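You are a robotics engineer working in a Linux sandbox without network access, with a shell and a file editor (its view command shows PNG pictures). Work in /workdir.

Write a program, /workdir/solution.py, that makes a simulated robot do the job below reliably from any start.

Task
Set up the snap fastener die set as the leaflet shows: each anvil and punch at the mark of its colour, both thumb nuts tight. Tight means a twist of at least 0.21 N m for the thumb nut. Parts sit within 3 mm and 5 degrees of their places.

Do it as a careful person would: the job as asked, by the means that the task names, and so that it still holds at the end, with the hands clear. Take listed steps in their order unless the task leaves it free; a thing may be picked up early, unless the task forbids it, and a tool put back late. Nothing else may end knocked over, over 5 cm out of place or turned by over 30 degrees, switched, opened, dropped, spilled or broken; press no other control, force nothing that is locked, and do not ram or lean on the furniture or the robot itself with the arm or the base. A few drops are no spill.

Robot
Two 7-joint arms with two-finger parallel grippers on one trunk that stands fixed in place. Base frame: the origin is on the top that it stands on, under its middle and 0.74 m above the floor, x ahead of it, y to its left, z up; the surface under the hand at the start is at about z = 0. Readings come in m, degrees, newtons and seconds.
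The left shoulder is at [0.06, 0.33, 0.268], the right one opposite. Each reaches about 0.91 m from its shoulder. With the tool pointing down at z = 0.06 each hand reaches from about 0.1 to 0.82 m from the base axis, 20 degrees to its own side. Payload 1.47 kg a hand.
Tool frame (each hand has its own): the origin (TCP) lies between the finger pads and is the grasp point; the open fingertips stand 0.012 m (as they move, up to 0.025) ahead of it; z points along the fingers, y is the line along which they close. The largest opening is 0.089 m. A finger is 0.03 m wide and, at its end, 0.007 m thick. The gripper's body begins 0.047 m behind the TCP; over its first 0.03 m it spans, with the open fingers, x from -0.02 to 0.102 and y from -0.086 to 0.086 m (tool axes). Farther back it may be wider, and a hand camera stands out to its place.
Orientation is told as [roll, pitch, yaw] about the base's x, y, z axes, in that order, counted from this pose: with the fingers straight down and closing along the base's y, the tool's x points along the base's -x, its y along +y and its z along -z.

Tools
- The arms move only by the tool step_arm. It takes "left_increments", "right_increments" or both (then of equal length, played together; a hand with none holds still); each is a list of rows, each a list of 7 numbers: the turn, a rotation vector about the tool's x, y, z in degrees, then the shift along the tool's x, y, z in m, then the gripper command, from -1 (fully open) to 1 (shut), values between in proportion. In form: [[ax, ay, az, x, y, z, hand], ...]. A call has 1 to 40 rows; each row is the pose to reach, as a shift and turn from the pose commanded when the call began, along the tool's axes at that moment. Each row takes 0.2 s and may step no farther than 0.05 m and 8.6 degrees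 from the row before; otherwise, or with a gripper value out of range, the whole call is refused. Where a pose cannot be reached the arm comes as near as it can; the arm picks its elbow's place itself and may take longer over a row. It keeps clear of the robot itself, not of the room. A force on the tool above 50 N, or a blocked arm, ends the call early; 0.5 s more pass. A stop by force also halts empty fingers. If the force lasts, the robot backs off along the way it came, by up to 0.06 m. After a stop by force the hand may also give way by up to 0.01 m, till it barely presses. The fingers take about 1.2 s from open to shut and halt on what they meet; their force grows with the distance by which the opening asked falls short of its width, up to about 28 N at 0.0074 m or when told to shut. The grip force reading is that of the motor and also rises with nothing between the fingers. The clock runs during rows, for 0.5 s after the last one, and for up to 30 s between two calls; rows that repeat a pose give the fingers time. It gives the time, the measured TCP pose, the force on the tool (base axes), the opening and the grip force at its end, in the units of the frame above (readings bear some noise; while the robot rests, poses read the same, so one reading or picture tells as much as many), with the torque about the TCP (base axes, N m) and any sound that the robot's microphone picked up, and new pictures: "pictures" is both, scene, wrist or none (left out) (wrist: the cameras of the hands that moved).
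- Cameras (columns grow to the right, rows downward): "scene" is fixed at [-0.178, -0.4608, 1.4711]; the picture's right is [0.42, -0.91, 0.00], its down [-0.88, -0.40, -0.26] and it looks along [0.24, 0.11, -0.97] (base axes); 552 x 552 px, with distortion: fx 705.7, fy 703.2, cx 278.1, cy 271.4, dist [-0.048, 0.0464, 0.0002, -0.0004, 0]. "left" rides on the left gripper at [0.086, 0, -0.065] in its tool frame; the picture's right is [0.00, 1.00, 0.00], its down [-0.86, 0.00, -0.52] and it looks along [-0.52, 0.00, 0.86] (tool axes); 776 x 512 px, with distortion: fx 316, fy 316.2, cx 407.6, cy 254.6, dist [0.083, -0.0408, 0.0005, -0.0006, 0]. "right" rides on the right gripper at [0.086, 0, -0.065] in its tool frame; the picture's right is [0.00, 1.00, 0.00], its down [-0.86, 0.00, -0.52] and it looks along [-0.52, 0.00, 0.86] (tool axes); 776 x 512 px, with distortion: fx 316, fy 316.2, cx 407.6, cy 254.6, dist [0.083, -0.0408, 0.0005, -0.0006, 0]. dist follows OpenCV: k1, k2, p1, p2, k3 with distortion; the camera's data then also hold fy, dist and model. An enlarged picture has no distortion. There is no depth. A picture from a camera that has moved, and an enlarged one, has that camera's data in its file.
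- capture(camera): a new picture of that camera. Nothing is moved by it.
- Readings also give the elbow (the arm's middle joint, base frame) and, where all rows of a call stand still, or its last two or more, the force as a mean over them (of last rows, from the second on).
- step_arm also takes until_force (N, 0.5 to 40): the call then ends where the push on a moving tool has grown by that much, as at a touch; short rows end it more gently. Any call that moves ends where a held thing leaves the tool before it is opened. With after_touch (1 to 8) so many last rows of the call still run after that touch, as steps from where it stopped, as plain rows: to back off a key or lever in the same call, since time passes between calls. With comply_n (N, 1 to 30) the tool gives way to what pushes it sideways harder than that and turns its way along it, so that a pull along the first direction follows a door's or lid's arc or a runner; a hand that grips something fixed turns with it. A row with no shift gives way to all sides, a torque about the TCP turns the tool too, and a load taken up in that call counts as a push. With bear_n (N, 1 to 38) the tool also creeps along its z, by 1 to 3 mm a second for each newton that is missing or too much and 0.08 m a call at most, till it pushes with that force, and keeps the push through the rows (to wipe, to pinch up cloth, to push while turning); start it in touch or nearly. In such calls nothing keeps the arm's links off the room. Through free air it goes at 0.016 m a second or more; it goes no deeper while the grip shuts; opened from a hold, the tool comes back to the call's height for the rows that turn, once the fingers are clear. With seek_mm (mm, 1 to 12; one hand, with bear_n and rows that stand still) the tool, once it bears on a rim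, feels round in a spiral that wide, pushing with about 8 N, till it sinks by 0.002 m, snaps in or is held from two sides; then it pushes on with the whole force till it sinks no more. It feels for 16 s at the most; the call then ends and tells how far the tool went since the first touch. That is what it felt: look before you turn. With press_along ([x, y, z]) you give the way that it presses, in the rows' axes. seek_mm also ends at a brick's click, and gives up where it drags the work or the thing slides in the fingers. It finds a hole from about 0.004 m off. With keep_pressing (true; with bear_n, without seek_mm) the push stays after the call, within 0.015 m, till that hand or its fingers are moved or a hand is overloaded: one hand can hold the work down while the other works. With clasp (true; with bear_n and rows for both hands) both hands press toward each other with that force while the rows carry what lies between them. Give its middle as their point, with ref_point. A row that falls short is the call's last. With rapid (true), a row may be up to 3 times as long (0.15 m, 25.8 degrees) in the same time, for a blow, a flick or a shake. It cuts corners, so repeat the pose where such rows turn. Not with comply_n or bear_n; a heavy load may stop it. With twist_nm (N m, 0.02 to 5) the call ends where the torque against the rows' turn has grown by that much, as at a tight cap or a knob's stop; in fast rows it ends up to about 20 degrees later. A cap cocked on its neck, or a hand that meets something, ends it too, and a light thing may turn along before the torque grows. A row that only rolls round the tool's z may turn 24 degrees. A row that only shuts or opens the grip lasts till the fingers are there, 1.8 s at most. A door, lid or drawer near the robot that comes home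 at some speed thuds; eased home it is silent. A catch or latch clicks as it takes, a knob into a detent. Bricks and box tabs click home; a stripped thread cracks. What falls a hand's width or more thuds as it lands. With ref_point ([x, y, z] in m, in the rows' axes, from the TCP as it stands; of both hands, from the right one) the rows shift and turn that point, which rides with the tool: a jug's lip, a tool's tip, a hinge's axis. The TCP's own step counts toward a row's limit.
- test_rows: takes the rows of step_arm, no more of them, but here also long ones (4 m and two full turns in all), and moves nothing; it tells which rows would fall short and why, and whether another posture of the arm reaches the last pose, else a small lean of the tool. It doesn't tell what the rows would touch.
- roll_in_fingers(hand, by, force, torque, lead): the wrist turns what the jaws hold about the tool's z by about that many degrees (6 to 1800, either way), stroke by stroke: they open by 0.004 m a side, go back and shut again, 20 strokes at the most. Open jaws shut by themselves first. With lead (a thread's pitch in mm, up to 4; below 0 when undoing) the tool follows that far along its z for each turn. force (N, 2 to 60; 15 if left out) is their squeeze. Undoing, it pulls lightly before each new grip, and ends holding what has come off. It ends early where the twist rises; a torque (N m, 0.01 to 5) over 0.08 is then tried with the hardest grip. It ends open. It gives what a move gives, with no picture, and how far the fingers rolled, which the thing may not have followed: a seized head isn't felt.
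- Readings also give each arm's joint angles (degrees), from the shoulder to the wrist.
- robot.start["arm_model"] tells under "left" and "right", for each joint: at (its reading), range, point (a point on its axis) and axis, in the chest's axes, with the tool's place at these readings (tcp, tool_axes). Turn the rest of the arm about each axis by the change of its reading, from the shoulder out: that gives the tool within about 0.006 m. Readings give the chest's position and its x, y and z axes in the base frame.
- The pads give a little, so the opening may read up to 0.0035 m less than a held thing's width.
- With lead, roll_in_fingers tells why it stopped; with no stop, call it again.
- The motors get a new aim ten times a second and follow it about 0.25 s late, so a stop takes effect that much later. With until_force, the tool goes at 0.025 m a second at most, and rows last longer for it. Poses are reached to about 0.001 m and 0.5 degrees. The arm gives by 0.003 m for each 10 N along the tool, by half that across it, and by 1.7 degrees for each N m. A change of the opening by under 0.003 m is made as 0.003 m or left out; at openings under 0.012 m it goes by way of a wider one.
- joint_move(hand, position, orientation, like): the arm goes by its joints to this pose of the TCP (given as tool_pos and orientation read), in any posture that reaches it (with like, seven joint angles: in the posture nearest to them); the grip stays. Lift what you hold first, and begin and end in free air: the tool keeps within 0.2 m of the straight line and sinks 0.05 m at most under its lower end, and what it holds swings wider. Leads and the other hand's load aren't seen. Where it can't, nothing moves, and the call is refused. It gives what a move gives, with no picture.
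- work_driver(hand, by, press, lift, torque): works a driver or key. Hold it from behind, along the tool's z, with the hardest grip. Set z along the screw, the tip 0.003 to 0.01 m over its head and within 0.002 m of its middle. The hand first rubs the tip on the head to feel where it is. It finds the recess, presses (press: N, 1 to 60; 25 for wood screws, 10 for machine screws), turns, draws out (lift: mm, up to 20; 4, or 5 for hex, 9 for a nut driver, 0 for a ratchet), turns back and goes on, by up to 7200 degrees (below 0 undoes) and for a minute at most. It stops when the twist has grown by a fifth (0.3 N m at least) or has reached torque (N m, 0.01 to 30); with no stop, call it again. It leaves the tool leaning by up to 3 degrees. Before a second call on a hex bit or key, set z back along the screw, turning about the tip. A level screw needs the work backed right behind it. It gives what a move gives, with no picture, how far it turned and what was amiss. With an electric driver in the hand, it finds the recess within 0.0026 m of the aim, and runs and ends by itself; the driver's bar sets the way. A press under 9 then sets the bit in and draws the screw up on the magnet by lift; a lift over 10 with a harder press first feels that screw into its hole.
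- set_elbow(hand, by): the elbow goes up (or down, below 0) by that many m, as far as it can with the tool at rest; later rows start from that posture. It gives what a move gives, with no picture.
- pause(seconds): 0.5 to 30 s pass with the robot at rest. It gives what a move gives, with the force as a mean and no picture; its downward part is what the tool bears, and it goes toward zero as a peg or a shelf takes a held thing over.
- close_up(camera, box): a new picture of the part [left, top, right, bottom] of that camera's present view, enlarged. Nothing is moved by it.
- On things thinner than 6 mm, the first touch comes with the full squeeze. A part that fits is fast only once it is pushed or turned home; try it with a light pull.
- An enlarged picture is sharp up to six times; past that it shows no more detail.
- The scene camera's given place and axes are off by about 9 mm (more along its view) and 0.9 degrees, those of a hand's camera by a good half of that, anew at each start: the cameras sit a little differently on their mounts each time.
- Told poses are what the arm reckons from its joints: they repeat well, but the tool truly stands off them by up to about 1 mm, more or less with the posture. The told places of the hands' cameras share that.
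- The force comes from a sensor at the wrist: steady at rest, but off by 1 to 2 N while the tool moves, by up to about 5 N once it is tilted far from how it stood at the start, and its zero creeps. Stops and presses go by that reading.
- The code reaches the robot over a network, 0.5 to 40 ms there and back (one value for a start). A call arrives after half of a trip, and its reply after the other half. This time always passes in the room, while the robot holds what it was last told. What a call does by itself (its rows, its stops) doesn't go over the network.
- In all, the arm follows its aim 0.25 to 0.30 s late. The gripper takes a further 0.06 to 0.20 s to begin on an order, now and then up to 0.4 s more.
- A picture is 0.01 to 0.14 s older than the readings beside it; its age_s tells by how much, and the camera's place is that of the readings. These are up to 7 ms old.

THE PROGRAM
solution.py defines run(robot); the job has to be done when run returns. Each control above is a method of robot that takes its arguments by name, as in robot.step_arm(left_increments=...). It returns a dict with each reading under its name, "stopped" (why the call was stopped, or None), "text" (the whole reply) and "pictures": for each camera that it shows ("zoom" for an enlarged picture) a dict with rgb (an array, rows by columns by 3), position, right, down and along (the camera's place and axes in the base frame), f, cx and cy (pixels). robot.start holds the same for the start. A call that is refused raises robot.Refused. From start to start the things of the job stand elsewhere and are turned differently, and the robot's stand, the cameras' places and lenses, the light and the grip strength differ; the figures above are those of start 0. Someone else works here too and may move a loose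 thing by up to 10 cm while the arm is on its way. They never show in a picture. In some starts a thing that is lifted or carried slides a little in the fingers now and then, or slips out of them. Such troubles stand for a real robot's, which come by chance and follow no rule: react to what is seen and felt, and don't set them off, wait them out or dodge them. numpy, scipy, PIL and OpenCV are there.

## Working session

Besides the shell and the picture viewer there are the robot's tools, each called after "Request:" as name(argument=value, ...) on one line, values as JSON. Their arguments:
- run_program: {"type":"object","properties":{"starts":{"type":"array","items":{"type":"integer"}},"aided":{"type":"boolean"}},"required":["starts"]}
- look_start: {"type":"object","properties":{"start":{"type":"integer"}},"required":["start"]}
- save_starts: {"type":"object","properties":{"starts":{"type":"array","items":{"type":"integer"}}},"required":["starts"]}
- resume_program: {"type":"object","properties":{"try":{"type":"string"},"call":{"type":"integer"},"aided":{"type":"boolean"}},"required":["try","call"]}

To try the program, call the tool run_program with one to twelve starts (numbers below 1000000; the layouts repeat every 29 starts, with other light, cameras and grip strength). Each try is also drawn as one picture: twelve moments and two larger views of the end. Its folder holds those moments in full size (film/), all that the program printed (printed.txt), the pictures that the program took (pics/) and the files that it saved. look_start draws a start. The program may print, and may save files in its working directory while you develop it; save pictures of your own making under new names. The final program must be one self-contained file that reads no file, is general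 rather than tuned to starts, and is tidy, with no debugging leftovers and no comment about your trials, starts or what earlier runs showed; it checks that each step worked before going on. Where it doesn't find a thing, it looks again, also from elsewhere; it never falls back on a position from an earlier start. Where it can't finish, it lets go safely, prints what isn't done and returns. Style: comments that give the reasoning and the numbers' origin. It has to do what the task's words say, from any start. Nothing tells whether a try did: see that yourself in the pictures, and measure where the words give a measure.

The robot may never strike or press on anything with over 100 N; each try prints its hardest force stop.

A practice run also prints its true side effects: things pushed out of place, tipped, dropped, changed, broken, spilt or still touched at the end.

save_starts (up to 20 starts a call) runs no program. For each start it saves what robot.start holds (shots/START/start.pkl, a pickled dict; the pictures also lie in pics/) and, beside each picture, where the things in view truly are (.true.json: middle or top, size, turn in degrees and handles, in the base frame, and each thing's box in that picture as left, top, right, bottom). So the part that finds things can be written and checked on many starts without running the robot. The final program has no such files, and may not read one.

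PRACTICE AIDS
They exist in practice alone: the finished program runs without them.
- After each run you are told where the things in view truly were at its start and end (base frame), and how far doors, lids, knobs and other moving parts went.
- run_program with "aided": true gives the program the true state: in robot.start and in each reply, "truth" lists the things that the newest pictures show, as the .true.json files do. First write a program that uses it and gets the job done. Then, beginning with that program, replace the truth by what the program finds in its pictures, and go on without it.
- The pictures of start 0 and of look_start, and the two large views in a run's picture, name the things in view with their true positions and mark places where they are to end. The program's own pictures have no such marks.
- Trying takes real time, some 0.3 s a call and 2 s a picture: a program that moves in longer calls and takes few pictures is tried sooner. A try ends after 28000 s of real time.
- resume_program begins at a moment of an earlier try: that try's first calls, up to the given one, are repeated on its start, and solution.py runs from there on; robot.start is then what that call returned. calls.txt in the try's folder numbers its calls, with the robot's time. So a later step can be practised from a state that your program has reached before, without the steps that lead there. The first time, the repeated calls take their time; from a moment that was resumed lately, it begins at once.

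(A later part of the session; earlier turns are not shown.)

Request:
run_program(starts=[9,0], aided=true)

```text
start 9: the program ran to its end; ended at 489 s after 311 calls; force stops 0; side effects: none; picture: runs/015_start9/film.png
truly, at the start (base frame, m): anvil middle [0.139, 0.071, 0.013], turned 12.0 degrees; punch middle [0.425, 0.019, 0.01], turned 100.0 degrees; urethane spring middle [0.252, -0.381, 0.01], turned 64.0 degrees; anvil middle [0.313, 0.052, 0.013], turned -161.0 degrees; punch middle [0.367, 0.206, 0.01], turned 16.0 degrees; urethane spring middle [0.142, -0.409, 0.01], turned 176.0 degrees; anvil middle [0.275, 0.26, 0.011], turned 161.0 degrees; punch middle [0.335, 0.16, 0.038], turned -90.0 degrees; urethane spring middle [0.547, -0.339, 0.01], turned 31.0 degrees; cloth fence middle [0.47, 0.154, 0.008], turned 87.0 degrees; guide plate middle [0.379, -0.288, 0.01], turned -110.0 degrees; pillar spacer middle [0.184, -0.286, 0.02], turned -126.0 degrees; pillar spacer middle [0.45, -0.08, 0.02], turned -47.0 degrees; finger guard middle [0.425, 0.24, 0.035], turned -90.0 degrees; thumb nut middle [0.2, -0.428, 0.009], turned 111.0 degrees; thumb nut middle [0.384, -0.462, 0.009], turned -146.0 degrees
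truly, at the end (base frame, m): anvil middle [0.295, -0.065, 0.021], turned 25.0 degrees; punch middle [0.425, 0.019, 0.01], turned 100.0 degrees; urethane spring middle [0.252, -0.381, 0.01], turned 64.0 degrees; anvil middle [0.295, -0.11, 0.021], turned 137.0 degrees; punch middle [0.367, 0.206, 0.01], turned 16.0 degrees; urethane spring middle [0.142, -0.409, 0.01], turned 176.0 degrees; anvil middle [0.389, 0.394, 0.011], turned 163.0 degrees; punch middle [0.335, 0.16, 0.038], turned -90.0 degrees; urethane spring middle [0.547, -0.339, 0.01], turned 31.0 degrees; cloth fence middle [0.47, 0.154, 0.008], turned 87.0 degrees; guide plate middle [0.379, -0.288, 0.01], turned -110.0 degrees; pillar spacer middle [0.184, -0.286, 0.02], turned -126.0 degrees; pillar spacer middle [0.45, -0.08, 0.02], turned -47.0 degrees; finger guard middle [0.425, 0.24, 0.035], turned -90.0 degrees; thumb nut middle [0.2, -0.428, 0.009], turned 111.0 degrees; thumb nut middle [0.384, -0.462, 0.009], turned -146.0 degrees

start 0: the program ran to its end; ended at 717 s after 418 calls; force stops 0; side effects: none; picture: runs/015_start0/film.png
truly, at the start (base frame, m): anvil middle [0.205, 0.06, 0.019], turned -90.0 degrees; punch middle [0.308, -0.072, 0.034], turned 10.0 degrees; urethane spring middle [0.401, -0.296, 0.01], turned 118.0 degrees; anvil middle [0.117, -0.024, 0.013], turned -116.0 degrees; punch middle [0.322, 0.072, 0.01], turned -178.0 degrees; urethane spring middle [0.266, -0.62, 0.01], turned -147.0 degrees; anvil middle [0.115, 0.118, 0.013], turned 78.0 degrees; punch middle [0.285, 0.06, 0.038], turned -90.0 degrees; urethane spring middle [0.263, -0.418, 0.01], turned 123.0 degrees; cloth fence middle [0.377, -0.017, 0.008], turned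 -91.0 degrees; guide plate middle [0.402, -0.546, 0.01], turned -121.0 degrees; pillar spacer middle [0.377, -0.342, 0.02], turned 172.0 degrees; pillar spacer middle [0.082, -0.502, 0.02], turned -11.0 degrees; finger guard middle [0.375, 0.14, 0.035], turned -90.0 degrees; thumb nut middle [0.262, -0.479, 0.009], turned -33.0 degrees; thumb nut middle [0.141, -0.536, 0.009], turned 103.0 degrees
truly, at the end (base frame, m): anvil middle [0.245, -0.165, 0.021], turned -179.0 degrees; punch middle [0.308, -0.072, 0.034], turned 10.0 degrees; urethane spring middle [0.401, -0.296, 0.01], turned 118.0 degrees; anvil middle [0.245, -0.21, 0.021], turned -155.0 degrees; punch middle [0.322, 0.072, 0.01], turned -178.0 degrees; urethane spring middle [0.266, -0.62, 0.01], turned -147.0 degrees; anvil middle [0.417, 0.275, 0.011], turned 153.0 degrees; punch middle [0.285, 0.06, 0.038], turned -90.0 degrees; urethane spring middle [0.263, -0.418, 0.01], turned 123.0 degrees; cloth fence middle [0.377, -0.017, 0.008], turned -91.0 degrees; guide plate middle [0.402, -0.546, 0.01], turned -121.0 degrees; pillar spacer middle [0.377, -0.342, 0.02], turned 172.0 degrees; pillar spacer middle [0.082, -0.502, 0.02], turned -11.0 degrees; finger guard middle [0.373, 0.14, 0.035], turned -90.0 degrees; thumb nut middle [0.262, -0.479, 0.009], turned -33.0 degrees; thumb nut middle [0.141, -0.536, 0.009], turned 103.0 degrees
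The green anvil: the fingers missed it.
The green anvil: it has slipped out.
```

```bash
cd /workdir; for s in 9 0; do echo; grep -v "identify\|^\[.*examine" runs/015_start$s/log.txt | cut -c1-200 | head -75; done
```

```text
[  16s c15 #5] left shoe [ 0.3  -0.11  0.02] misfit 0.00042695948237456843 ['green', 'blue', 'red']
[  41s c36 #13] right shoe [ 0.3  -0.11  0.02] misfit 0.000510351058255476 ['green', 'blue', 'red']
[  56s c46 #17]    best fit wood 0.86 17 [  0.     0.     0.2  334.62 160.67  -0.15]
[  58s c46 #17]    best fit wood 0.92 9 [  0.    -0.     0.25 254.49 160.5   -0.14]
[  60s c46 #17]    best fit yellow 0.77 4 [ -0.     0.   179.68 424.77 236.78   5.22]
[  72s c53 #19]    best fit yellow 0.73 1 [   0.      0.   -179.78  424.16  240.33    5.29]
[  76s c53 #19]    best fit white 0.82 19 [  -0.      0.    -20.3   379.5  -287.83   -0.87]
[  85s c59 #21]    best fit white 0.91 1 [  -0.      0.    -20.35  379.49 -287.68   -0.21]
[  87s c59 #21]    best fit white 0.86 21 [  0.    -0.    -3.36 469.44 155.06  -0.05]
[  95s c64 #23]    best fit white 0.95 1 [ -0.    -0.    -3.14 468.95 154.48  -0.46]
[ 165s c103 #40]    posture off right [ 20.1  -0.7 -21.3 128.4  -0.3  43.2  -0.9] [ 29.29  -0.85 -30.49 128.49  -0.34  43.24  -1.  ]
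[ 191s c120 #49] == checkpoint 120 anvil 0
[ 203s c124 #49] pick green anvil left aside cost 549 slant 80 width 22 gap 0.007 lean 10
[ 205s c126 #50]   hover green anvil score 0.75 moved [-0.27 -0.02 -0.31] turned [-0.15 -0.4   0.  ]
[ 225s c140 #52] == checkpoint 140 anvil 1
[ 239s c142 #52] pick blue anvil left direct cost 60 slant 0 width 22 gap 0.007 lean 0
[ 240s c144 #53]   hover blue anvil score 0.76 moved [-0.34  0.29 -0.5 ] turned [ 0.05 -0.06 -0.  ]
[ 248s c151 #53] insert blue anvil left cost 34 drop 1.8 lean 0
[ 249s c152 #54]   held blue anvil score 0.72 0.72 change [-0.1  -0.06 -0.    0.17  0.22 -0.7 ]
[ 251s c155 #55]   held blue anvil score 0.82 0.82 change [-0.19 -0.21 -0.   -0.1  -0.38 -0.13]
[ 251s c155 #55]   shoe 0.89 [ 0.    0.   -0.02 -0.33 -0.04  0.37]
[ 254s c157 #55]   down: height 1.6 drop 1.8 off [0.04 0.24] force [ 0.   0.  -0.6] [-0.03 -0.02 -0.02]
[ 256s c161 #56]   seated blue anvil 0.99 [-0.01 -0.19  0.    0.4  -0.27  0.03] True
[ 256s c161 #56] == checkpoint 161 anvil 2
[ 266s c164 #56] pick red anvil left direct cost 60 slant 0 width 22 gap 0.007 lean 0
[ 267s c166 #57]   hover red anvil score 0.99 moved [-0.23  0.18 -0.66] turned [ 0.03 -0.01  0.  ]
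[ 275s c173 #57] insert red anvil left cost 34 drop 1.8 lean 0
[ 276s c174 #58]   held red anvil score 0.9 0.9 change [ 0.21 -0.44  0.   -0.19  0.18 -0.61]
[ 278s c177 #59]   held red anvil score 0.91 0.91 change [ 0.17  0.01  0.   -0.24 -0.14  0.1 ]
[ 278s c177 #59]   shoe 0.92 [ 0.    0.    0.01  0.28 -0.32  0.23]
[ 280s c179 #59]   down: height 2.0 drop 1.8 off [-0.13 -0.06] force [-0.1  0.  -0.6] [-0.02 -0.01 -0.01]
[ 283s c183 #60]   seated red anvil 0.99 [-0.14 -0.22 -0.    0.41 -0.61  0.76] True
[ 283s c183 #60] == checkpoint 183 anvil 0
[ 291s c187 #60] pick green anvil left aside cost 549 slant 80 width 22 gap 0.007 lean 10
[ 292s c189 #61]   hover green anvil score 0.8 moved [-0.2   0.08 -0.39] turned [ 0.09  0.24 -0.  ]
[ 308s c203 #63] == checkpoint 203 anvil 0
[ 314s c205 #63] pick green anvil left aside cost 549 slant 80 width 22 gap 0.007 lean 10
[ 315s c207 #64]   hover green anvil score 0.78 moved [ 0.22 -1.24  0.69] turned [-0.05  0.14  0.  ]
[ 334s c221 #66] == checkpoint 221 anvil 0
[ 342s c223 #66] pick green anvil left aside cost 549 slant 80 width 22 gap 0.007 lean 10
[ 343s c225 #67]   hover green anvil score 0.81 moved [0.29 0.23 0.04] turned [ 0.09  0.06 -0.  ]
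[ 360s c239 #69] == checkpoint 239 anvil 0
[ 365s c241 #69] pick green anvil left aside cost 549 slant 80 width 22 gap 0.007 lean 10
[ 367s c243 #70]   hover green anvil score 0.84 moved [ 0.07 -0.53 -0.11] turned [0.02 0.18 0.  ]
[ 384s c257 #72] == checkpoint 257 anvil 0
[ 392s c259 #72] pick green anvil left aside cost 549 slant 80 width 22 gap 0.007 lean 10
[ 394s c261 #73]   hover green anvil score 0.8 moved [-0.01  0.23 -0.35] turned [-0.12  0.11 -0.  ]
[ 411s c275 #75] == checkpoint 275 anvil 0
[ 418s c277 #75] pick green anvil left aside cost 549 slant 80 width 22 gap 0.007 lean 10
[ 420s c279 #76]   hover green anvil score 0.82 moved [-0.22 -0.88 -0.01] turned [0.02 0.32 0.  ]
[ 437s c293 #78] == checkpoint 293 anvil 0
[ 446s c295 #78] pick green anvil left aside cost 549 slant 80 width 22 gap 0.007 lean 10
[ 447s c297 #79]   hover green anvil score 0.78 moved [ 0.1   0.13 -0.64] turned [-0.16 -0.12  0.  ]
[ 467s c311 #81] Traceback (most recent call last):
  File "solution.py", line 2040, in run
    b.assemble()
    ~~~~~~~~~~^^
  File "solution.py", line 1972, in assemble
    raise Stuck(f'the {kind.name} will not go to its place')
<run_path>.Stuck: the anvil will not go to its place

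[ 467s c311 #81] == checkpoint 311 failed

[  14s c14 #5] left shoe [ 0.25 -0.21  0.02] misfit 0.0006660904697916442 ['green', 'blue', 'red']
[  44s c39 #13] right shoe [ 0.25 -0.21  0.02] misfit 0.0004980938593250675 ['green', 'blue', 'red']
[  59s c48 #17]    best fit wood 0.9 21 [  -0.      0.   -179.96  285.32   59.26    0.17]
[  60s c48 #17]    best fit wood 0.83 13 [  -0.      0.   -179.96  204.96   60.35   -0.09]
[  62s c48 #17]    best fit yellow 0.88 3 [  0.     0.     0.18 374.9  141.89   4.83]
[  74s c54 #19]    best fit yellow 0.57 1 [ -0.     0.     0.01 374.89 139.16   4.21]
[  78s c54 #19]    best fit white 0.82 22 [  -0.     -0.    -31.14  401.43 -546.68   -0.41]
[  88s c60 #21]    best fit white 0.83 1 [  -0.     -0.    -31.1   401.94 -545.8     0.18]
[  91s c60 #21]    best fit white 0.91 16 [  0.    -0.    -0.94 377.2  -17.8   -0.31]
[  94s c62 #21]    posture off right [ 26.6   3.  -18.8 118.4  -5.6  90.2   9.7] [ 36.7    3.27 -29.32 118.29  -4.84  90.15   8.99]
[  99s c67 #23]    best fit white 0.95 1 [ -0.    -0.    -1.21 377.22 -17.53  -0.44]
[ 207s c139 #51] == checkpoint 139 anvil 0
[ 231s c145 #51] pick green anvil left direct cost 60 slant 0 width 22 gap 0.007 lean 0
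[ 232s c147 #52]   hover green anvil score 0.9 moved [-0.09 -0.1  -0.08] turned [0.07 0.07 0.  ]
[ 235s c150 #52] TROUBLE green anvil the fingers missed it ~~~~~~~~~~^^^^^^^^^^^^^^^^^^^^^^
[ 235s c150 #52] == checkpoint 150 trouble
[ 268s c175 #56]   gone yellow thumb nut 0.3959595989097248
[ 281s c175 #56]    best fit yellow 0.83 355 [  -4.78    0.81 -179.49  376.75  142.43    3.04]
[ 293s c179 #58]    best fit yellow 0.5 1 [  -6.28   -4.01 -179.18  373.74  138.96    3.21]
[ 379s c217 #71]    best fit yellow 0.67 625 [ -1.32   2.3   -0.34 375.46 141.61   2.02]
[ 400s c222 #73]    best fit yellow 0.47 1 [ -4.34   8.32   1.29 366.88 144.86   6.8 ]
[ 401s c222 #73] == checkpoint 222 anvil 1
[ 410s c228 #73] pick blue anvil left direct cost 65 slant 0 width 22 gap 0.007 lean 0
[ 411s c230 #74]   hover blue anvil score 0.71 moved [-0.39 -0.04  0.14] turned [-0.13  0.12  0.  ]
[ 419s c238 #74] insert blue anvil left cost 0 drop 0.0 lean 0
[ 421s c239 #75]   far 0.81 [-0.08 -3.68 -0.01  5.42 -0.15 -5.67]
[ 421s c239 #75]   held blue anvil score 0.59 0.81 change [-0.08 -3.68 -0.01  5.42 -0.15 -5.67]
[ 424s c240 #75] insert blue anvil left cost 101 drop 5.4 lean 4
[ 425s c241 #76]   held blue anvil score 0.73 0.73 change [-0.21  1.23 -0.   -0.44  0.18  0.69]
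[ 427s c244 #77]   held blue anvil score 0.89 0.89 change [-0.15  0.1  -0.02 -0.13 -0.24  0.27]
[ 427s c244 #77]   shoe 0.91 [-0.    0.   -0.01 -0.15  0.87  0.21]
[ 429s c246 #77]   down: height 16.5 drop 5.4 off [-0.12 -0.35] force [-0.7  0.3 -0.3] [-0.06 -0.1   0.01]
[ 438s c247 #77]   seek: height 3.5 off [ 0.48 -3.65] force [-0.2  0.3  0.9] [ 0.02 -0.06  0.  ]
[ 440s c251 #78]   seated blue anvil 0.97 [ 0.15  0.18  0.    0.14 -0.23 -0.48] True
[ 440s c251 #78] == checkpoint 251 anvil 2
[ 446s c256 #78] pick red anvil left direct cost 80 slant 0 width 22 gap 0.007 lean 0
[ 447s c258 #79]   hover red anvil score 0.79 moved [-0.23  0.43 -0.09] turned [-0.03  0.13  0.  ]
[ 458s c266 #79] insert red anvil left cost 0 drop 0.0 lean 0
[ 459s c267 #80]   held red anvil score 0.89 0.89 change [ 0.03 -0.38  0.    0.31 -0.18  0.52]
[ 461s c270 #81]   held red anvil score 0.82 0.82 change [ 0.03  0.01 -0.   -0.35 -0.05 -0.24]
[ 461s c270 #81]   shoe 0.95 [ 0.    0.   -0.02  0.77  0.58  0.19]
[ 464s c272 #81]   down: height -0.1 drop 0.0 off [0.28 0.29] force [-0.6 -0.1  1.1] [ 0.   -0.03  0.  ]
[ 466s c276 #82]   seated red anvil 1.0 [ 0.03 -0.05  0.    0.08  0.24 -0.1 ] True
[ 466s c276 #82] == checkpoint 276 anvil 0
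[ 476s c279 #82] pick green anvil left aside cost 580 slant 70 width 22 gap 0.007 lean 20
[ 477s c281 #83]   hover green anvil score 0.87 moved [ 0.49  0.47 -0.48] turned [-0.16  0.05  0.  ]
[ 548s c299 #86]    best fit yellow 0.81 754 [   6.97   -0.09 -179.04  377.36  139.26    1.24]
[ 567s c303 #88]    best fit yellow 0.66 1 [   8.96   -0.36 -179.08  375.05  139.39    4.66]
[ 570s c306 #89]    posture off left [ 66.4   1.1 -24.9 126.1 -19.1  65.5 -48.7] [ 83.53   1.4  -42.2  126.23 -18.69  65.17 -49.  ]
[ 572s c307 #90] == checkpoint 307 anvil 0
[ 577s c309 #90]    posture off left [ 55.4  -2.4 -34.7 144.8  -1.9  37.3 -98.1] [ 66.15  -2.9  -45.48 144.83  -3.25  37.27 -97.  ]
[ 577s c309 #90] pick green anvil left aside cost 547 slant 90 width 22 gap 0.007 lean 0
[ 579s c311 #91]   hover green anvil score 0.8 moved [ 0.54  0.35 -0.05] turned [ 0.16 -0.05 -0.  ]
[ 597s c325 #93] == checkpoint 325 anvil 0
[ 604s c327 #93] pick green anvil left aside cost 549 slant 100 width 22 gap 0.007 lean 10
[ 605s c329 #94]   hover green anvil score 0.87 moved [ 0.27  0.55 -1.06] turned [ 0.06  0.04 -0.  ]
[ 621s c343 #96] == checkpoint 343 anvil 0
[ 626s c345 #96] pick green anvil left aside cost 549 slant 100 width 22 gap 0.007 lean 10
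[ 627s c347 #97]   hover green anvil score 0.91 moved [-0.41  0.42 -0.03] turned [0.22 0.08 0.  ]
[ 643s c361 #99] == checkpoint 361 anvil 0
[ 648s c363 #99] pick green anvil left aside cost 549 slant 100 width 22 gap 0.007 lean 10
[ 649s c365 #100]   hover green anvil score 0.92 moved [-0.51  0.34  0.09] turned [ 0.02  0.03 -0.  ]
[ 653s c369 #100] TROUBLE green anvil it has slipped out ~~~~~~~~~~~~~^^^^^^^^^^^^^^^^^^^^^^^^^^^^^^^^^^^^^^^^^^
[ 653s c369 #100] == checkpoint 369 trouble
[ 670s c382 #105] == checkpoint 382 anvil 0
[ 678s c384 #105] pick green anvil left aside cost 548 slant 80 width 22 gap 0.007 lean 10
[ 679s c386 #106]   hover green anvil score 0.76 moved [-0.67  0.43 -0.34] turned [0.12 0.28 0.  ]
[ 696s c400 #108] == checkpoint 400 anvil 0
[ 702s c402 #108] pick green anvil left aside cost 549 slant 80 width 22 gap 0.007 lean 10
[ 703s c404 #109]   hover green anvil score 0.81 moved [ 0.14  0.6  -0.1 ] turned [-0.17  0.15  0.  ]
[ 721s c418 #111] Traceback (most recent call last):
  File "solution.py", line 2040, in run
    b.assemble()
    ~~~~~~~~~~^^
  File "solution.py", line 1972, in assemble
```

```bash
cd /workdir; wc -l src/*; cat dev/mk.sh; cat dev/off.py; cat dev/log.py; cat dev/run_work.py; ls runs
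```

```text
   232 src/a_geom.py
   137 src/b_models.py
   119 src/c_kin.py
   225 src/d_arm.py
   184 src/e_view.py
    42 src/f_shoe.py
   197 src/g_find.py
   238 src/h_bench.py
   211 src/i_grip.py
   300 src/j_work.py
   101 src/k_job.py
  1986 total
#!/bin/bash
# usage: mk.sh runner [checkpoint]
cd /workdir; (cat src/*.py dev/log.py; echo "import os"; echo "CK='${2:+/workdir/runs/$2}'"; cat dev/$1.py) > solution.py; python3 -m py_compile solution.py
import pickle,glob,json,os,time,types,sys
from util import *
_src=''.join(open('/workdir/src/'+f).read() for f in sorted(os.listdir('/workdir/src')) if f.endswith('.py'))
open('/tmp/all.py','w').write(_src)
def log(*a): print(*a)
exec(compile(_src,'/tmp/all.py','exec'))
np.set_printoptions(suppress=True,precision=2,linewidth=200)
def load(run,mounts=False):
    run=run if run.startswith('/') else '/workdir/runs/'+run
    meta=[]
    with open(run+'/views.pkl','rb') as fh:
        while fh.peek(1): meta+=pickle.load(fh)
    arms={h:types.SimpleNamespace(name=h,mount=np.eye(4)) for h in('left','right')}
    files=[f for f in sorted(glob.glob(run+'/pics/*.png'),key=lambda f:int(os.path.basename(f).split('_')[0])) if not os.path.basename(f).startswith('000')]
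    out=[];k=0
    for m in meta:
        while k<len(files):
            rgb=cv2.imread(files[k])[...,::-1]; k+=1
            if int(rgb.astype(np.int64).sum())==m['sum']: break
        else: print('missing picture',m['n']); break
        v=View.__new__(View); v.arm=arms[m['hand']]; v.rgb=np.ascontiguousarray(rgb); v.size=np.array(rgb.shape[1::-1])
        for a in('told','focus','centre','lens','tool','tag'): setattr(v,a,m[a])
        v.hands=[Body(hand_shape(round(m['opening']*1e3)-4*m.get('held',0),False),m['tool']),Body(hand_shape(round(m['other_opening']*1e3)-4*m.get('other_held',0)),m['other'])]
        v.links=[Balls(*b) for b in m.get('links',[])]
        if m.get('white') is not None: v.arm.white=m['white']
        v.meta=m; v.file=files[k-1]; out.append(v)
        if mounts: arms[m['hand']].mount=m['mount']
    return out,arms
def draw(view,bodies,im=None,col=(255,255,0),gamma=0.7,others=(),pitch=None):
    if im is None: im=(255*(view.rgb/255.)**gamma).astype(np.uint8)
    for b in bodies:
        P,_=b.shape.outline(carry(inv(b.T),view.eye),pitch or 5/view.scale(b.T[:3,3])); P=carry(b.T,P)
        P=P[view.shows(P,list(bodies)+list(others))]
        for u in view.project(P): cv2.circle(im,tuple(int(x) for x in np.round(u*8)),6,col,-1,cv2.LINE_AA,3)
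    return im
def flip(im): return np.ascontiguousarray(im[::-1,::-1])
def rect(view,T,ur,vr,res=0.0001,step=5):
    p=dict(position=view.eye,right=view.T[:3,0],down=view.T[:3,1],along=view.T[:3,2],f=view.focus[0],fy=view.focus[1],cx=view.centre[0],cy=view.centre[1],dist=view.lens,rgb=view.rgb)
    return plane(p,T[:3,3],T[:3,0],T[:3,1],ur,vr,res,step)
def six(T): 
    d=difference(np.eye(4),T); return np.r_[np.degrees(d[:3]),d[3:]*1e3]
def load_cal(run):
    views,arms=load(run); d,out=pickle.load(open('/workdir/dev/cal.pkl','rb')); S,m=out[run]
    for h in arms: arms[h].mount=m[h]
    return views,S
def gam(im,g=0.7): return (255*(im/255.)**g).astype(np.uint8)

def load2(run):
    views,arms=load(run); out=pickle.load(open('/workdir/runs/'+run+'/cal.pkl','rb'))
    for h in arms: arms[h].mount=out[h][1]
    return views,out['left'][0]
def load3(run):
    views,arms=load(run,True); return views
def world(run):
    w=pickle.load(open('/workdir/runs/'+run+'/world.pkl','rb'))
    K={k.name:k for k in STEPS}
    parts=[Part(K[n],c,T) for n,c,T in w['parts']]
    sh=[STAND.shape,SHOE,LEAFLET,WALL,RACKS[1],RACKS[0],HOLDER]
    return [Body(s,T) for s,T in zip(sh,w['fixtures'])],parts,w
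def tint(v,c): 
    im=gam(v.rgb); m=v.masks[c]>0; im[m]=im[m]//2+np.array([0,100,100],np.uint8); return im
_SH=dict(STAND=STAND.shape,UNSEEN=UNSEEN.shape,SHOE=SHOE,LEAFLET=LEAFLET,WALL=WALL,R0=RACKS[0],R1=RACKS[1],HOLDER=HOLDER)
def bodies_of(s):
    K={k.name:k for k in STEPS}; P=[]
    for n,c,T,seat in s['parts']: P.append(Part(K[n],c,T)); P[-1].seat=seat
    return [Body(_SH[k],T) for k,T in s['fixtures']],P
def pic(V,i,after=True):
    """picture i with the model as it was at the next picture (after its fit) or before"""
    F,P=bodies_of(V[min(i+1,len(V)-1) if after else i].meta['state'])
    return label(flip(draw(V[i],F[1:2]+F[4:]+P)),i)
class FakeRobot:
    class Refused(Exception): pass
    def __init__(s,run): s.start=pickle.load(open(f'/workdir/runs/{run}/start.pkl','rb'))
def bench(run,s):
    if isinstance(s,int): s=pickle.load(open(f'/workdir/runs/{run}/ck{s}.pkl','rb'))
    b=Fitter(FakeRobot(run)); b.fixtures,b.parts=bodies_of(s); b.marks=s['marks']; b.shoe=b.fixtures[1]
    for a,d in zip(b.arms,s['arms']):
        for k in ('mount','shoe','white','command','aim','width','grasp','T','q','opening','parked'):
            if k in d: setattr(a,k,d[k])
        a.held=None if d['held'] is None else b.parts[d['held']]
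    return b

import pickle, time, traceback
np.set_printoptions(suppress=True,precision=2,linewidth=220)
_LOG=open('log.txt','w'); _CALLS=open('replies.txt','w')
_VIEWS=[]; _T0=time.time(); _N=[0]
def log(*a):
    print(f'[{time.time()-_T0:4.0f}s c{_N[0]} #{len(_VIEWS)}]',*a,file=_LOG); _LOG.flush()
def six(T):
    d=difference(np.eye(4),T); return np.r_[np.degrees(d[:3]),d[3:]*1e3]
def log_call(arm,control,args,reply):
    _N[0]+=1
    a={k:(v if 'increments' not in k else (len(v),np.round(v[-1],4).tolist())) for k,v in args.items() if k not in('like',)}
    keys=tuple(k+':' for k in reply)
    extra=[l for l in reply['text'].split('\n') if not l.startswith(('left_','right_','chest','t:','stopped')) and 'joints allow' not in l and 'of its own' not in l]
    n=arm.name
    print(_N[0],n,control,a if control not in('joint_move','close_up') else '',[reply.get(f'{n}_{k}') for k in('tool_pos','ft_force','wrist_torque','opening')],reply['stopped'] if 'stopped' in reply else '',extra,file=_CALLS); _CALLS.flush()
    if control not in('close_up','capture') and extra and any(w in ' '.join(extra) for w in('thud','left the','slip','crack','click')): log('   !!',extra)
def keep(view,tag,**extra):
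    n=len(_VIEWS)
    _VIEWS.append(dict(tag=tag,n=n,hand=view.arm.name,told=view.told,focus=view.focus,centre=view.centre,lens=view.lens,tool=view.tool,opening=view.arm.width if view.arm.held else view.arm.opening,held=bool(view.arm.held),other_held=bool(view.arm.other.held),other=view.arm.other.T,other_opening=view.arm.other.opening,mount=view.arm.mount,q=view.arm.q,links=[(b.middles,b.radii) for b in view.links],white=view.arm.white,sum=int(view.rgb.astype(np.int64).sum()),
        state=state(_B[0]) if _B else None,**extra))
    with open('views.pkl','ab') as fh: pickle.dump(_VIEWS[-1:],fh)
_B=[]
_SH=dict(STAND=STAND.shape,UNSEEN=UNSEEN.shape,SHOE=SHOE,LEAFLET=LEAFLET,WALL=WALL,R0=RACKS[0],R1=RACKS[1],HOLDER=HOLDER)
def state(b):
    return dict(n=_N[0],parts=[(p.kind.name,p.colour,p.T,p.seat) for p in b.parts],fixtures=[([k for k in _SH if _SH[k] is f.shape][0],f.T) for f in b.fixtures],marks=b.marks,tight=set(b.tight),failures=list(b.failures),
      arms=[dict(mount=a.mount,shoe=a.shoe,white=a.white,command=a.command,aim=a.aim,width=a.width,grasp=a.grasp,T=a.T,q=a.q,opening=a.opening,parked=a.parked,held=b.parts.index(a.held) if a.held in b.parts else None) for a in b.arms])
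def checkpoint(b,tag):
    pickle.dump(state(b),open(f'ck{_N[0]}.pkl','wb')); log('== checkpoint',_N[0],tag)
def restore(b,s,live=True):
    K={k.name:k for k in STEPS}; _N[0]=s['n']; b.marks=s['marks']; b.parts=[]; b.tight=set(s.get('tight',())); b.failures=list(s.get('failures',()))
    for n,c,T,seat in s['parts']: b.parts.append(Part(K[n],c,T)); b.parts[-1].seat=seat
    b.fixtures=[Body(_SH[k],T) for k,T in s['fixtures']]; b.shoe=[f for f in b.fixtures if f.shape is SHOE][0]
    for a,d in zip(b.arms,s['arms']):
        for k in ('mount','shoe','white','command','aim','width','grasp','parked')+(() if live else('T','q','opening')):
            if k in d: setattr(a,k,d[k])
        a.held=None if d['held'] is None else b.parts[d['held']]
        if live: a.picture()
def log_posture(arm,q):
    if np.abs(arm.q-q).max()>8: log('   posture off',arm.name,arm.q,q)

def run(robot):
    ck=CK
    if ck:
        s0=pickle.load(open(os.path.dirname(ck)+'/start.pkl','rb'))
        for k in s0: robot.start.setdefault(k,s0[k])
    pickle.dump({k:v for k,v in robot.start.items() if k not in('pictures','truth')},open('start.pkl','wb'))
    b=Fitter(robot); _B.append(b)
    try:
        if ck: restore(b,pickle.load(open(ck,'rb')))
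        else: b.survey()
        b.assemble()
    except Exception:
        log(traceback.format_exc()); checkpoint(b,'failed')
002_start0
003_start9
004_start9
005_start9
006_start0
006_start8
007_start19
007_start9
008_start0
008_start1
009_start2
010_start2
010_start3
010_start4
010_start5
011_start9
012_start9
013_start9
014_start9
015_start0
015_start9
```

```bash
cd /workdir; cat src/a_geom.py src/b_models.py
```

```text
import collections
import contextlib
import functools
import itertools

import cv2
import numpy as np
from scipy.optimize import least_squares
from scipy.spatial.transform import Rotation

MM = 0.001


class Trouble(Exception):
    """A step did not work out; the caller looks again and makes another attempt."""


class Stuck(Exception):
    """The job cannot be finished."""


class NoWay(Trouble):
    """No clear way was found, and the arm stands in free air."""


class NoGrip(Trouble):
    """The part cannot be taken, passed on or seated as it lies or as it is held."""


# ---------------------------------------------------------------------------------------------
# Poses are 4 x 4 matrices, in metres.
# ---------------------------------------------------------------------------------------------

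def pose(position=(0, 0, 0), axes=np.eye(3)):
    T = np.eye(4)
    T[:3, :3], T[:3, 3] = axes, position
    return T


def shift(x=0.0, y=0.0, z=0.0):
    return pose((x, y, z))


def turn(axes, *degrees):
    """A turn about fixed axes, in the order named."""
    angles = degrees if len(degrees) > 1 else degrees[0]
    return pose(axes=Rotation.from_euler(axes, angles, degrees=True).as_matrix())


def nudge(v):
    """The pose of six numbers: a rotation vector in radians, then a shift."""
    return pose(v[3:6], cv2.Rodrigues(np.array(v[:3], float))[0])


def difference(A, B):
    """The six numbers that nudge A, along its own axes, to B."""
    D = inv(A) @ B
    return np.r_[Rotation.from_matrix(D[:3, :3]).as_rotvec(), D[:3, 3]]


def carry(T, points):
    """Points moved by a pose, or by a stack of poses."""
    points = np.asarray(points, float)
    place = T[..., :3, 3] if T.ndim == 2 else T[..., None, :3, 3]
    return points @ np.swapaxes(T[..., :3, :3], -1, -2) + place


def unit(v):
    return v / np.maximum(norm(v, axis=-1, keepdims=True), 1e-12)


def angle(a, b):
    return np.degrees(np.arccos(np.clip(np.sum(unit(a) * unit(b), -1), -1, 1)))


def along(axis, position):
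    """A pose at this position with its z along this axis and its x level."""
    z = unit(np.asarray(axis, float))
    x = unit(np.cross(UP, z) + (1e-9, 0, 0))
    return pose(position, np.c_[x, np.cross(z, x), z])


def level(position, way):
    """An upright pose at this position with its y toward this way."""
    return shift(*position) @ turn('z', np.degrees(np.arctan2(-way[0], way[1])))


inv, norm = np.linalg.inv, np.linalg.norm
UP = np.array([0.0, 0.0, 1.0])
DOWN = turn('y', 180)           # the tool with its fingers down and all three angles at zero


# ---------------------------------------------------------------------------------------------
# Shapes: upright boxes and cylinders, used alike for seeing and for keeping clear.
# ---------------------------------------------------------------------------------------------

def box(x, y, z):
    """A box from three ranges in mm; a single number is a width about the middle."""
    spans = np.array([(-s / 2, s / 2) if np.isscalar(s) else sorted(s) for s in (x, y, z)]) * MM
    return False, spans.mean(1), (spans[:, 1] - spans[:, 0]) / 2


def rod(diameter, z, x=0, y=0):
    """A cylinder along z, in mm."""
    return (True,) + box((x - diameter / 2, x + diameter / 2),
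                         (y - diameter / 2, y + diameter / 2), z)[1:]


def ring(diameter, z, x=0, y=0):
    """The rim of a bore: a cylinder of no height."""
    return rod(diameter, (z, z), x, y)


def beyond(x, y, z):
    """Signed distance from a box, given how far a point lies beyond its faces along each axis."""
    outside = np.sqrt(np.maximum(x, 0) ** 2 + np.maximum(y, 0) ** 2 + np.maximum(z, 0) ** 2)
    return outside + np.minimum(np.maximum(np.maximum(x, y), z), 0)


class Shape:
    """Solids, lines that only show in a picture (rims of bores, painted marks), and smooth
    solids that stand for something with no edges."""

    def __init__(self, solids, lines=(), smooth=()):
        self.solids, self.edged = [*solids, *smooth], [*solids, *lines]
        self.round, self.mid, self.half = (np.array(column) for column in zip(*self.solids))
        self.low, self.high = (self.mid - self.half).min(0), (self.mid + self.half).max(0)

    def distance(self, points):
        """Signed distance from the shape; beyond 8 cm that of its bounding box is enough."""
        xyz = np.ascontiguousarray(points.reshape(-1, 3).T, np.float32)
        low, high, mid, half = (np.float32(a.T[..., None]) for a in (self.low, self.high, self.mid, self.half))
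        result = beyond(*np.maximum(low - xyz, xyz - high))
        near = result < 0.08
        x, y, z = np.abs(xyz[:, None, near] - mid)
        x[self.round], y[self.round] = np.hypot(x[self.round], y[self.round]), 0
        result[near] = beyond(x - half[0], y - half[1], z - half[2]).min(0)
        return result.reshape(points.shape[:-1])

    def hides(self, points, eye):
        """Which points the solids hide from the eye. They shrink by 0.2 mm for it, so that a
        solid does not hide its own outline."""
        half = self.half - 0.2 * MM
        start, way = eye - self.mid, (points - eye)[:, None] + 1e-12
        a, b = (-half - start) / way, (half - start) / way
        enter, leave = np.minimum(a, b).max(-1), np.maximum(a, b).min(-1)
        flat = np.sum(way[..., :2] ** 2, -1)
        closest = -np.sum(start[:, :2] * way[..., :2], -1) / flat
        spread = closest ** 2 - (np.sum(start[:, :2] ** 2, -1) - half[:, 0] ** 2) / flat
        spread = np.where(self.round, np.sign(spread) * np.sqrt(np.abs(spread)), np.inf)
        enter, leave = np.maximum(enter, closest - spread), np.minimum(leave, closest + spread)
        return np.any((enter < leave) & (enter < 1) & (leave > 0), -1)

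    def outline(self, eye, pitch):
        """Points about a pitch apart on all edges that could show from the eye, and the
        edges' directions there."""
        points, ways = [], []

        def line(a, b):
            count = int(min(norm(b - a) / pitch, 24) + 0.5)
            points.append(a + np.outer((np.arange(count) + 0.5) / max(count, 1), b - a))
            ways.append(np.tile(unit(b - a), (count, 1)))

        for is_round, mid, half in self.edged:
            if is_round:
                count = int(np.clip(2 * np.pi * half[0] / pitch, 10, 60))
                phi = np.linspace(0, 2 * np.pi, count, endpoint=False)
                out = np.c_[np.cos(phi), np.sin(phi), 0 * phi]
                for z in {-half[2], half[2]}:
                    points.append(mid + half[0] * out + z * UP)
                    ways.append(np.cross(UP, out))
                x, y = (eye - mid)[:2]
                for side in (-1, 1):
                    phi = np.arctan2(y, x) + side * np.arccos(min(half[0] / np.hypot(x, y), 1))
                    flank = mid + half[0] * np.array([np.cos(phi), np.sin(phi), 0])
                    line(flank - half[2] * UP, flank + half[2] * UP)
            else:
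                corners = set(itertools.product(*[(-h, h) for h in half]))
                for a, b in itertools.combinations(np.array(sorted(corners)), 2):
                    if np.count_nonzero(a - b) == 1:
                        line(mid + a, mid + b)
        return np.vstack(points), np.vstack(ways)

    def skin(self):
        """Points on the surface, for distance checks; closer together on slim solids."""
        points = []
        for is_round, mid, half in self.solids:
            pitch = np.clip(half.min(), 4.5 * MM, 12 * MM)
            ticks = [np.linspace(-1, 1, int(np.ceil(2 * h / pitch)) + 1) for h in half]
            grid = np.stack(np.meshgrid(*ticks), -1).reshape(-1, 3)
            grid = grid[np.abs(grid).max(1) == 1]
            if is_round:
                grid[:, :2] = unit(grid[:, :2]) * np.abs(grid[:, :2]).max(1, keepdims=True)
            points.append(mid + grid * half)
        return np.vstack(points)


class Body:
    """A shape at a pose."""

    def __init__(self, shape, T):
        self.shape, self.T = shape, T

    def distance(self, points):
        return self.shape.distance(carry(inv(self.T), points))

    def hides(self, points, eye):
        back = inv(self.T)
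        return self.shape.hides(carry(back, points), carry(back, eye))


class Balls:
    """An arm's links, as far as they hide things."""

    def __init__(self, middles, radii):
        self.middles, self.radii = middles, radii

    def hides(self, points, eye):
        ways, middles = points - eye, self.middles - eye
        share = np.clip(ways @ middles.T / np.sum(ways ** 2, 1, keepdims=True), 0, 1)
        return np.any(norm(share[..., None] * ways[:, None] - middles, axis=-1) < self.radii, 1)


def cuboid(middle, half):
    """The corners of a box that is square to the base."""
    return middle + np.array(list(itertools.product((-1, 1), repeat=3))) * half


def clearance(bodies, points):
    """Each point's distance from the nearest body or from the table, whose top is z = 0."""
    return functools.reduce(np.minimum, (body.distance(points) for body in bodies), points[..., 2])


@functools.lru_cache(64)
def hand_shape(opening_mm, camera=True):
    """The gripper in its tool frame, measured in pictures from the other hand."""
    h, tip = opening_mm / 2, fingertip(opening_mm * MM) / MM
    solids = [box(52, 103, (-80, -46)), box(72, 100, (-155, -80)), box((-58, -30), 40, (-118, -78))]
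    for s in (-1, 1):
        solids += [box(32, (s * h, s * (h + 6.5)), (tip - 40, tip)),
                   box(17, (s * (h + 6), s * (h + 13)), (tip - 44, tip - 10)),
                   box(28, (s * (h + 1), s * (h + 14)), (tip - 70, tip - 40)),
                   box(14, (s * (h + 13), s * (h + 24)), (tip - 70, tip - 47)),
                   box(14, (s * (h + 24), s * min(h + 51, 86)), (tip - 88, tip - 58))]
    if camera:
        solids += [box((30, 72), 12, (-126, -88)), box((68, 108), 28, (-99, -68))]
    return Shape(solids)


def fingertip(opening):
    """How far the fingertips stand ahead of the TCP. They swing on links of 55 mm, from
    12 mm when open to 25 mm at an opening of 18 mm."""
    return np.sqrt(0.055 ** 2 - (opening / 2 - 0.009) ** 2) - 0.030


# The robot's stand: its foot with the plate on it, and the pole that leans backward from there.
STAND = Body(Shape([rod(110, (0, 90)), box((-130, 70), 80, (80, 115)),
                    box((-300, 35), (-150, 150), (400, 900)), box((-150, 35), 110, (100, 400))]),
             pose())

# The die set. All sizes were measured by fitting edges to calibrated close-ups. The shoe's frame
# lies in the middle of its top face, with x away from the marks and y along the row of holes.
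STATIONS = (-45, 0, 45)         # y of the three holes, marks and bushes
PILLARS = (-100, 100)
DIE_COLOURS = ('red', 'green', 'blue')
SHOE_HEIGHT = 20 * MM
SHOE = Shape(
    [box(109.8, 249.7, (-19.8, 0))]
    + [solid for s in (-1, 1) for solid in (
        rod(12, (0, 51.5), 0, s * 100), rod(8, (51.5, 67.4), 0, s * 100),       # pillar and stud
        rod(4.9, (0, 20), 35.5, s * 54.6),                                      # fence pin
        box((-50.9, -47.1), (s * 62.2, s * 71), (0, 35.7)),                     # slotted post
        box((-41, -37.2), (s * 62.2, s * 71), (0, 35.7)),
        box((-50.9, -37.2), (s * 71, s * 76.3), (0, 35.7)),
        box(23.5, (s * 124.85, s * 146.5), (-19.8, -15)))],                     # ear
    [line for y in STATIONS for line in (ring(9.9, 0, 0, y), box((-31, -17), (y - 15, y + 15), 0))])
MARKS = np.array([(-24, y, 0) for y in STATIONS]) * MM

# What else stands on the table: the wooden racks, and the wooden holder of the guard.
RACKS = [Shape([box(34, 149.5, (0, height))], [ring(bore, height, 0, y) for y in (-50, 0, 50)])
         for height, bore in ((18, 9.6), (40, 11))]
HOLDER = Shape([box((s * 3, s * 18), 99, (0, 20)) for s in (-1, 1)])

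# The leaflet leans back by 28 degrees. Its box covers the prop behind it, and in front the 8 mm
# by which a fit may take the printed frame for the sheet's edge. The wall begins behind the prop.
LEAFLET, LEAFLET_LEAN = Shape([box((-8, 60), 440, (0, 305))]), turn('y', 28)
WALL = Shape([box((190, 400), 3000, (0, 1500))])
# Till the table has been surveyed, anything may be as high as a standing punch, and the far
# side of the table as high as the leaflet.
UNSEEN = Body(Shape([box((0, 800), 2000, (0, 85)), box((520, 800), 2000, (0, 280)),
                     box((650, 800), 2000, (0, 900))]), pose())


class Kind:
    """A sort of part. Its frame lies at the end that goes in first, with z up when it is seated.

    zones: where it can be gripped across its x, as (z from, z to, width) in mm; the first of
        them is the coloured body of a round part.
    seats: the places of its frame on the shoe, in mm.
    entry: how far above its seat it first meets the shoe or a part on it, in mm."""

    def __init__(self, name, colours, shape, zones, seats, entry, is_round=True, two_ends=False):
        self.name, self.colours, self.shape, self.is_round = name, colours, shape, is_round
        self.zones, self.entry = np.array(zones) * MM, entry * MM
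        self.seats = [shift(*np.array(seat) * MM) for seat in seats]
        self.middle = self.zones[0, :2].mean() * UP
        self.flip = shift(z=shape.low[2] + shape.high[2]) @ turn('x', 180) if two_ends else None
        # The poses in its own frame in which it is the same thing again.
        self.spins = np.array([turn('z', a) for a in range(0, 360, 15 if is_round else 180)])
        self.twins = np.r_[self.spins, self.flip @ self.spins] if two_ends else self.spins


ANVIL = Kind('anvil', DIE_COLOURS,
             Shape([rod(21.95, (12, 26)), rod(9.6, (1.2, 12))], [ring(7, 0)]),
             [(12, 26, 22), (1, 12, 9.6)], [(0, y, -12) for y in STATIONS], 12)
FENCE = Kind('cloth fence', ('white',),
             Shape([box(16, 136, (0, 15.8))], [ring(7, z, 0, y) for y in (-55, 55) for z in (0, 15.8)]),
             [(0, 16, 16)], [(35.5, 0, 0)], 20, is_round=False, two_ends=True)
SPACER = Kind('pillar spacer', ('black',),
              Shape([rod(21.95, (0.2, 39.8))], [ring(12.8, 0), ring(12.8, 40)]),
              [(0, 40, 22)], [(0, y, 0) for y in PILLARS], 67.5, two_ends=True)
PLATE = Kind('guide plate', ('white',),
             Shape([box(36, 232, (0, 14))] + [rod(14.7, (14, 19), 0, y) for y in STATIONS],
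                   [ring(11.6, 19, 0, y) for y in STATIONS]
                   + [ring(13, z, 0, y) for y in PILLARS for z in (0, 14)]),
             [(0, 14, 36)], [(0, 0, 40)], 27.5, is_round=False)
NUT = Kind('thumb nut', ('yellow',),
           Shape([rod(29.5, (6, 17)), rod(19.5, (0, 6))], [ring(8.6, 0), ring(8.6, 17)]),
           [(6, 17, 29.5), (0, 6, 19.5)], [(0, y, 61) for y in PILLARS], 6.5)
THREAD = 7 * MM                 # from where a nut first rests on its stud down to the plate
SPRING = Kind('urethane spring', ('orange',),
              Shape([rod(24.9, (0, 20))], [ring(15.9, 0), ring(15.9, 20)]),
              [(0, 20, 25)], [(0, y, 54) for y in STATIONS], 5, two_ends=True)
PUNCH = Kind('punch', DIE_COLOURS,
             Shape([rod(24.8, (50, 65.2)), rod(9.6, (1.2, 50))], [ring(6.6, 0)], [rod(12, (65.2, 67.7))]),
             [(50, 65, 25), (2, 50, 9.6)], [(0, y, 24) for y in STATIONS], 50)
GUARD = Kind('finger guard', ('yellow',),
             Shape([], [box(4.6, 139.5, (0, 60)), box(4.6, 111.5, (14, 46))],
                   [box(4.6, 139.5, (0, 14)), box(4.6, 139.5, (46, 60)),
                    box(4.6, (55.7, 69.7), (0, 60)), box(4.6, (-69.7, -55.7), (0, 60))]),
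             [(46, 60, 4.6)], [(-44, 0, 0)], 36, is_round=False, two_ends=True)
STEPS = (ANVIL, FENCE, SPACER, PLATE, NUT, SPRING, PUNCH, GUARD)        # the leaflet's order


class Part(Body):
    def __init__(self, kind, colour, T):
        super().__init__(kind.shape, T)
        self.kind, self.colour = kind, colour
        self.seat = None                    # the number of its seat, once it sits there

    @property
    def middle(self):
        return carry(self.T, self.kind.middle)

    @property
    def points(self):
        return carry(self.T, self.shape.skin[::3])

    def sits_at(self, seat):
        """Whether it is at this pose, by the task's 3 mm and 5 degrees less the error of a fit."""
        poses = seat @ self.kind.twins
        corners = cuboid((self.shape.low + self.shape.high) / 2, (self.shape.high - self.shape.low) / 2)
        ends = corners * UP if self.kind.is_round else corners
        off = norm(carry(poses, ends) - carry(self.T, ends), axis=-1).max(1)
        return bool(np.any((off < 2.6 * MM) & (angle(poses[:, :3, 2], self.T[:3, 2]) < 4)))

    def __str__(self):
        return f'{self.colour} {self.kind.name}'
```

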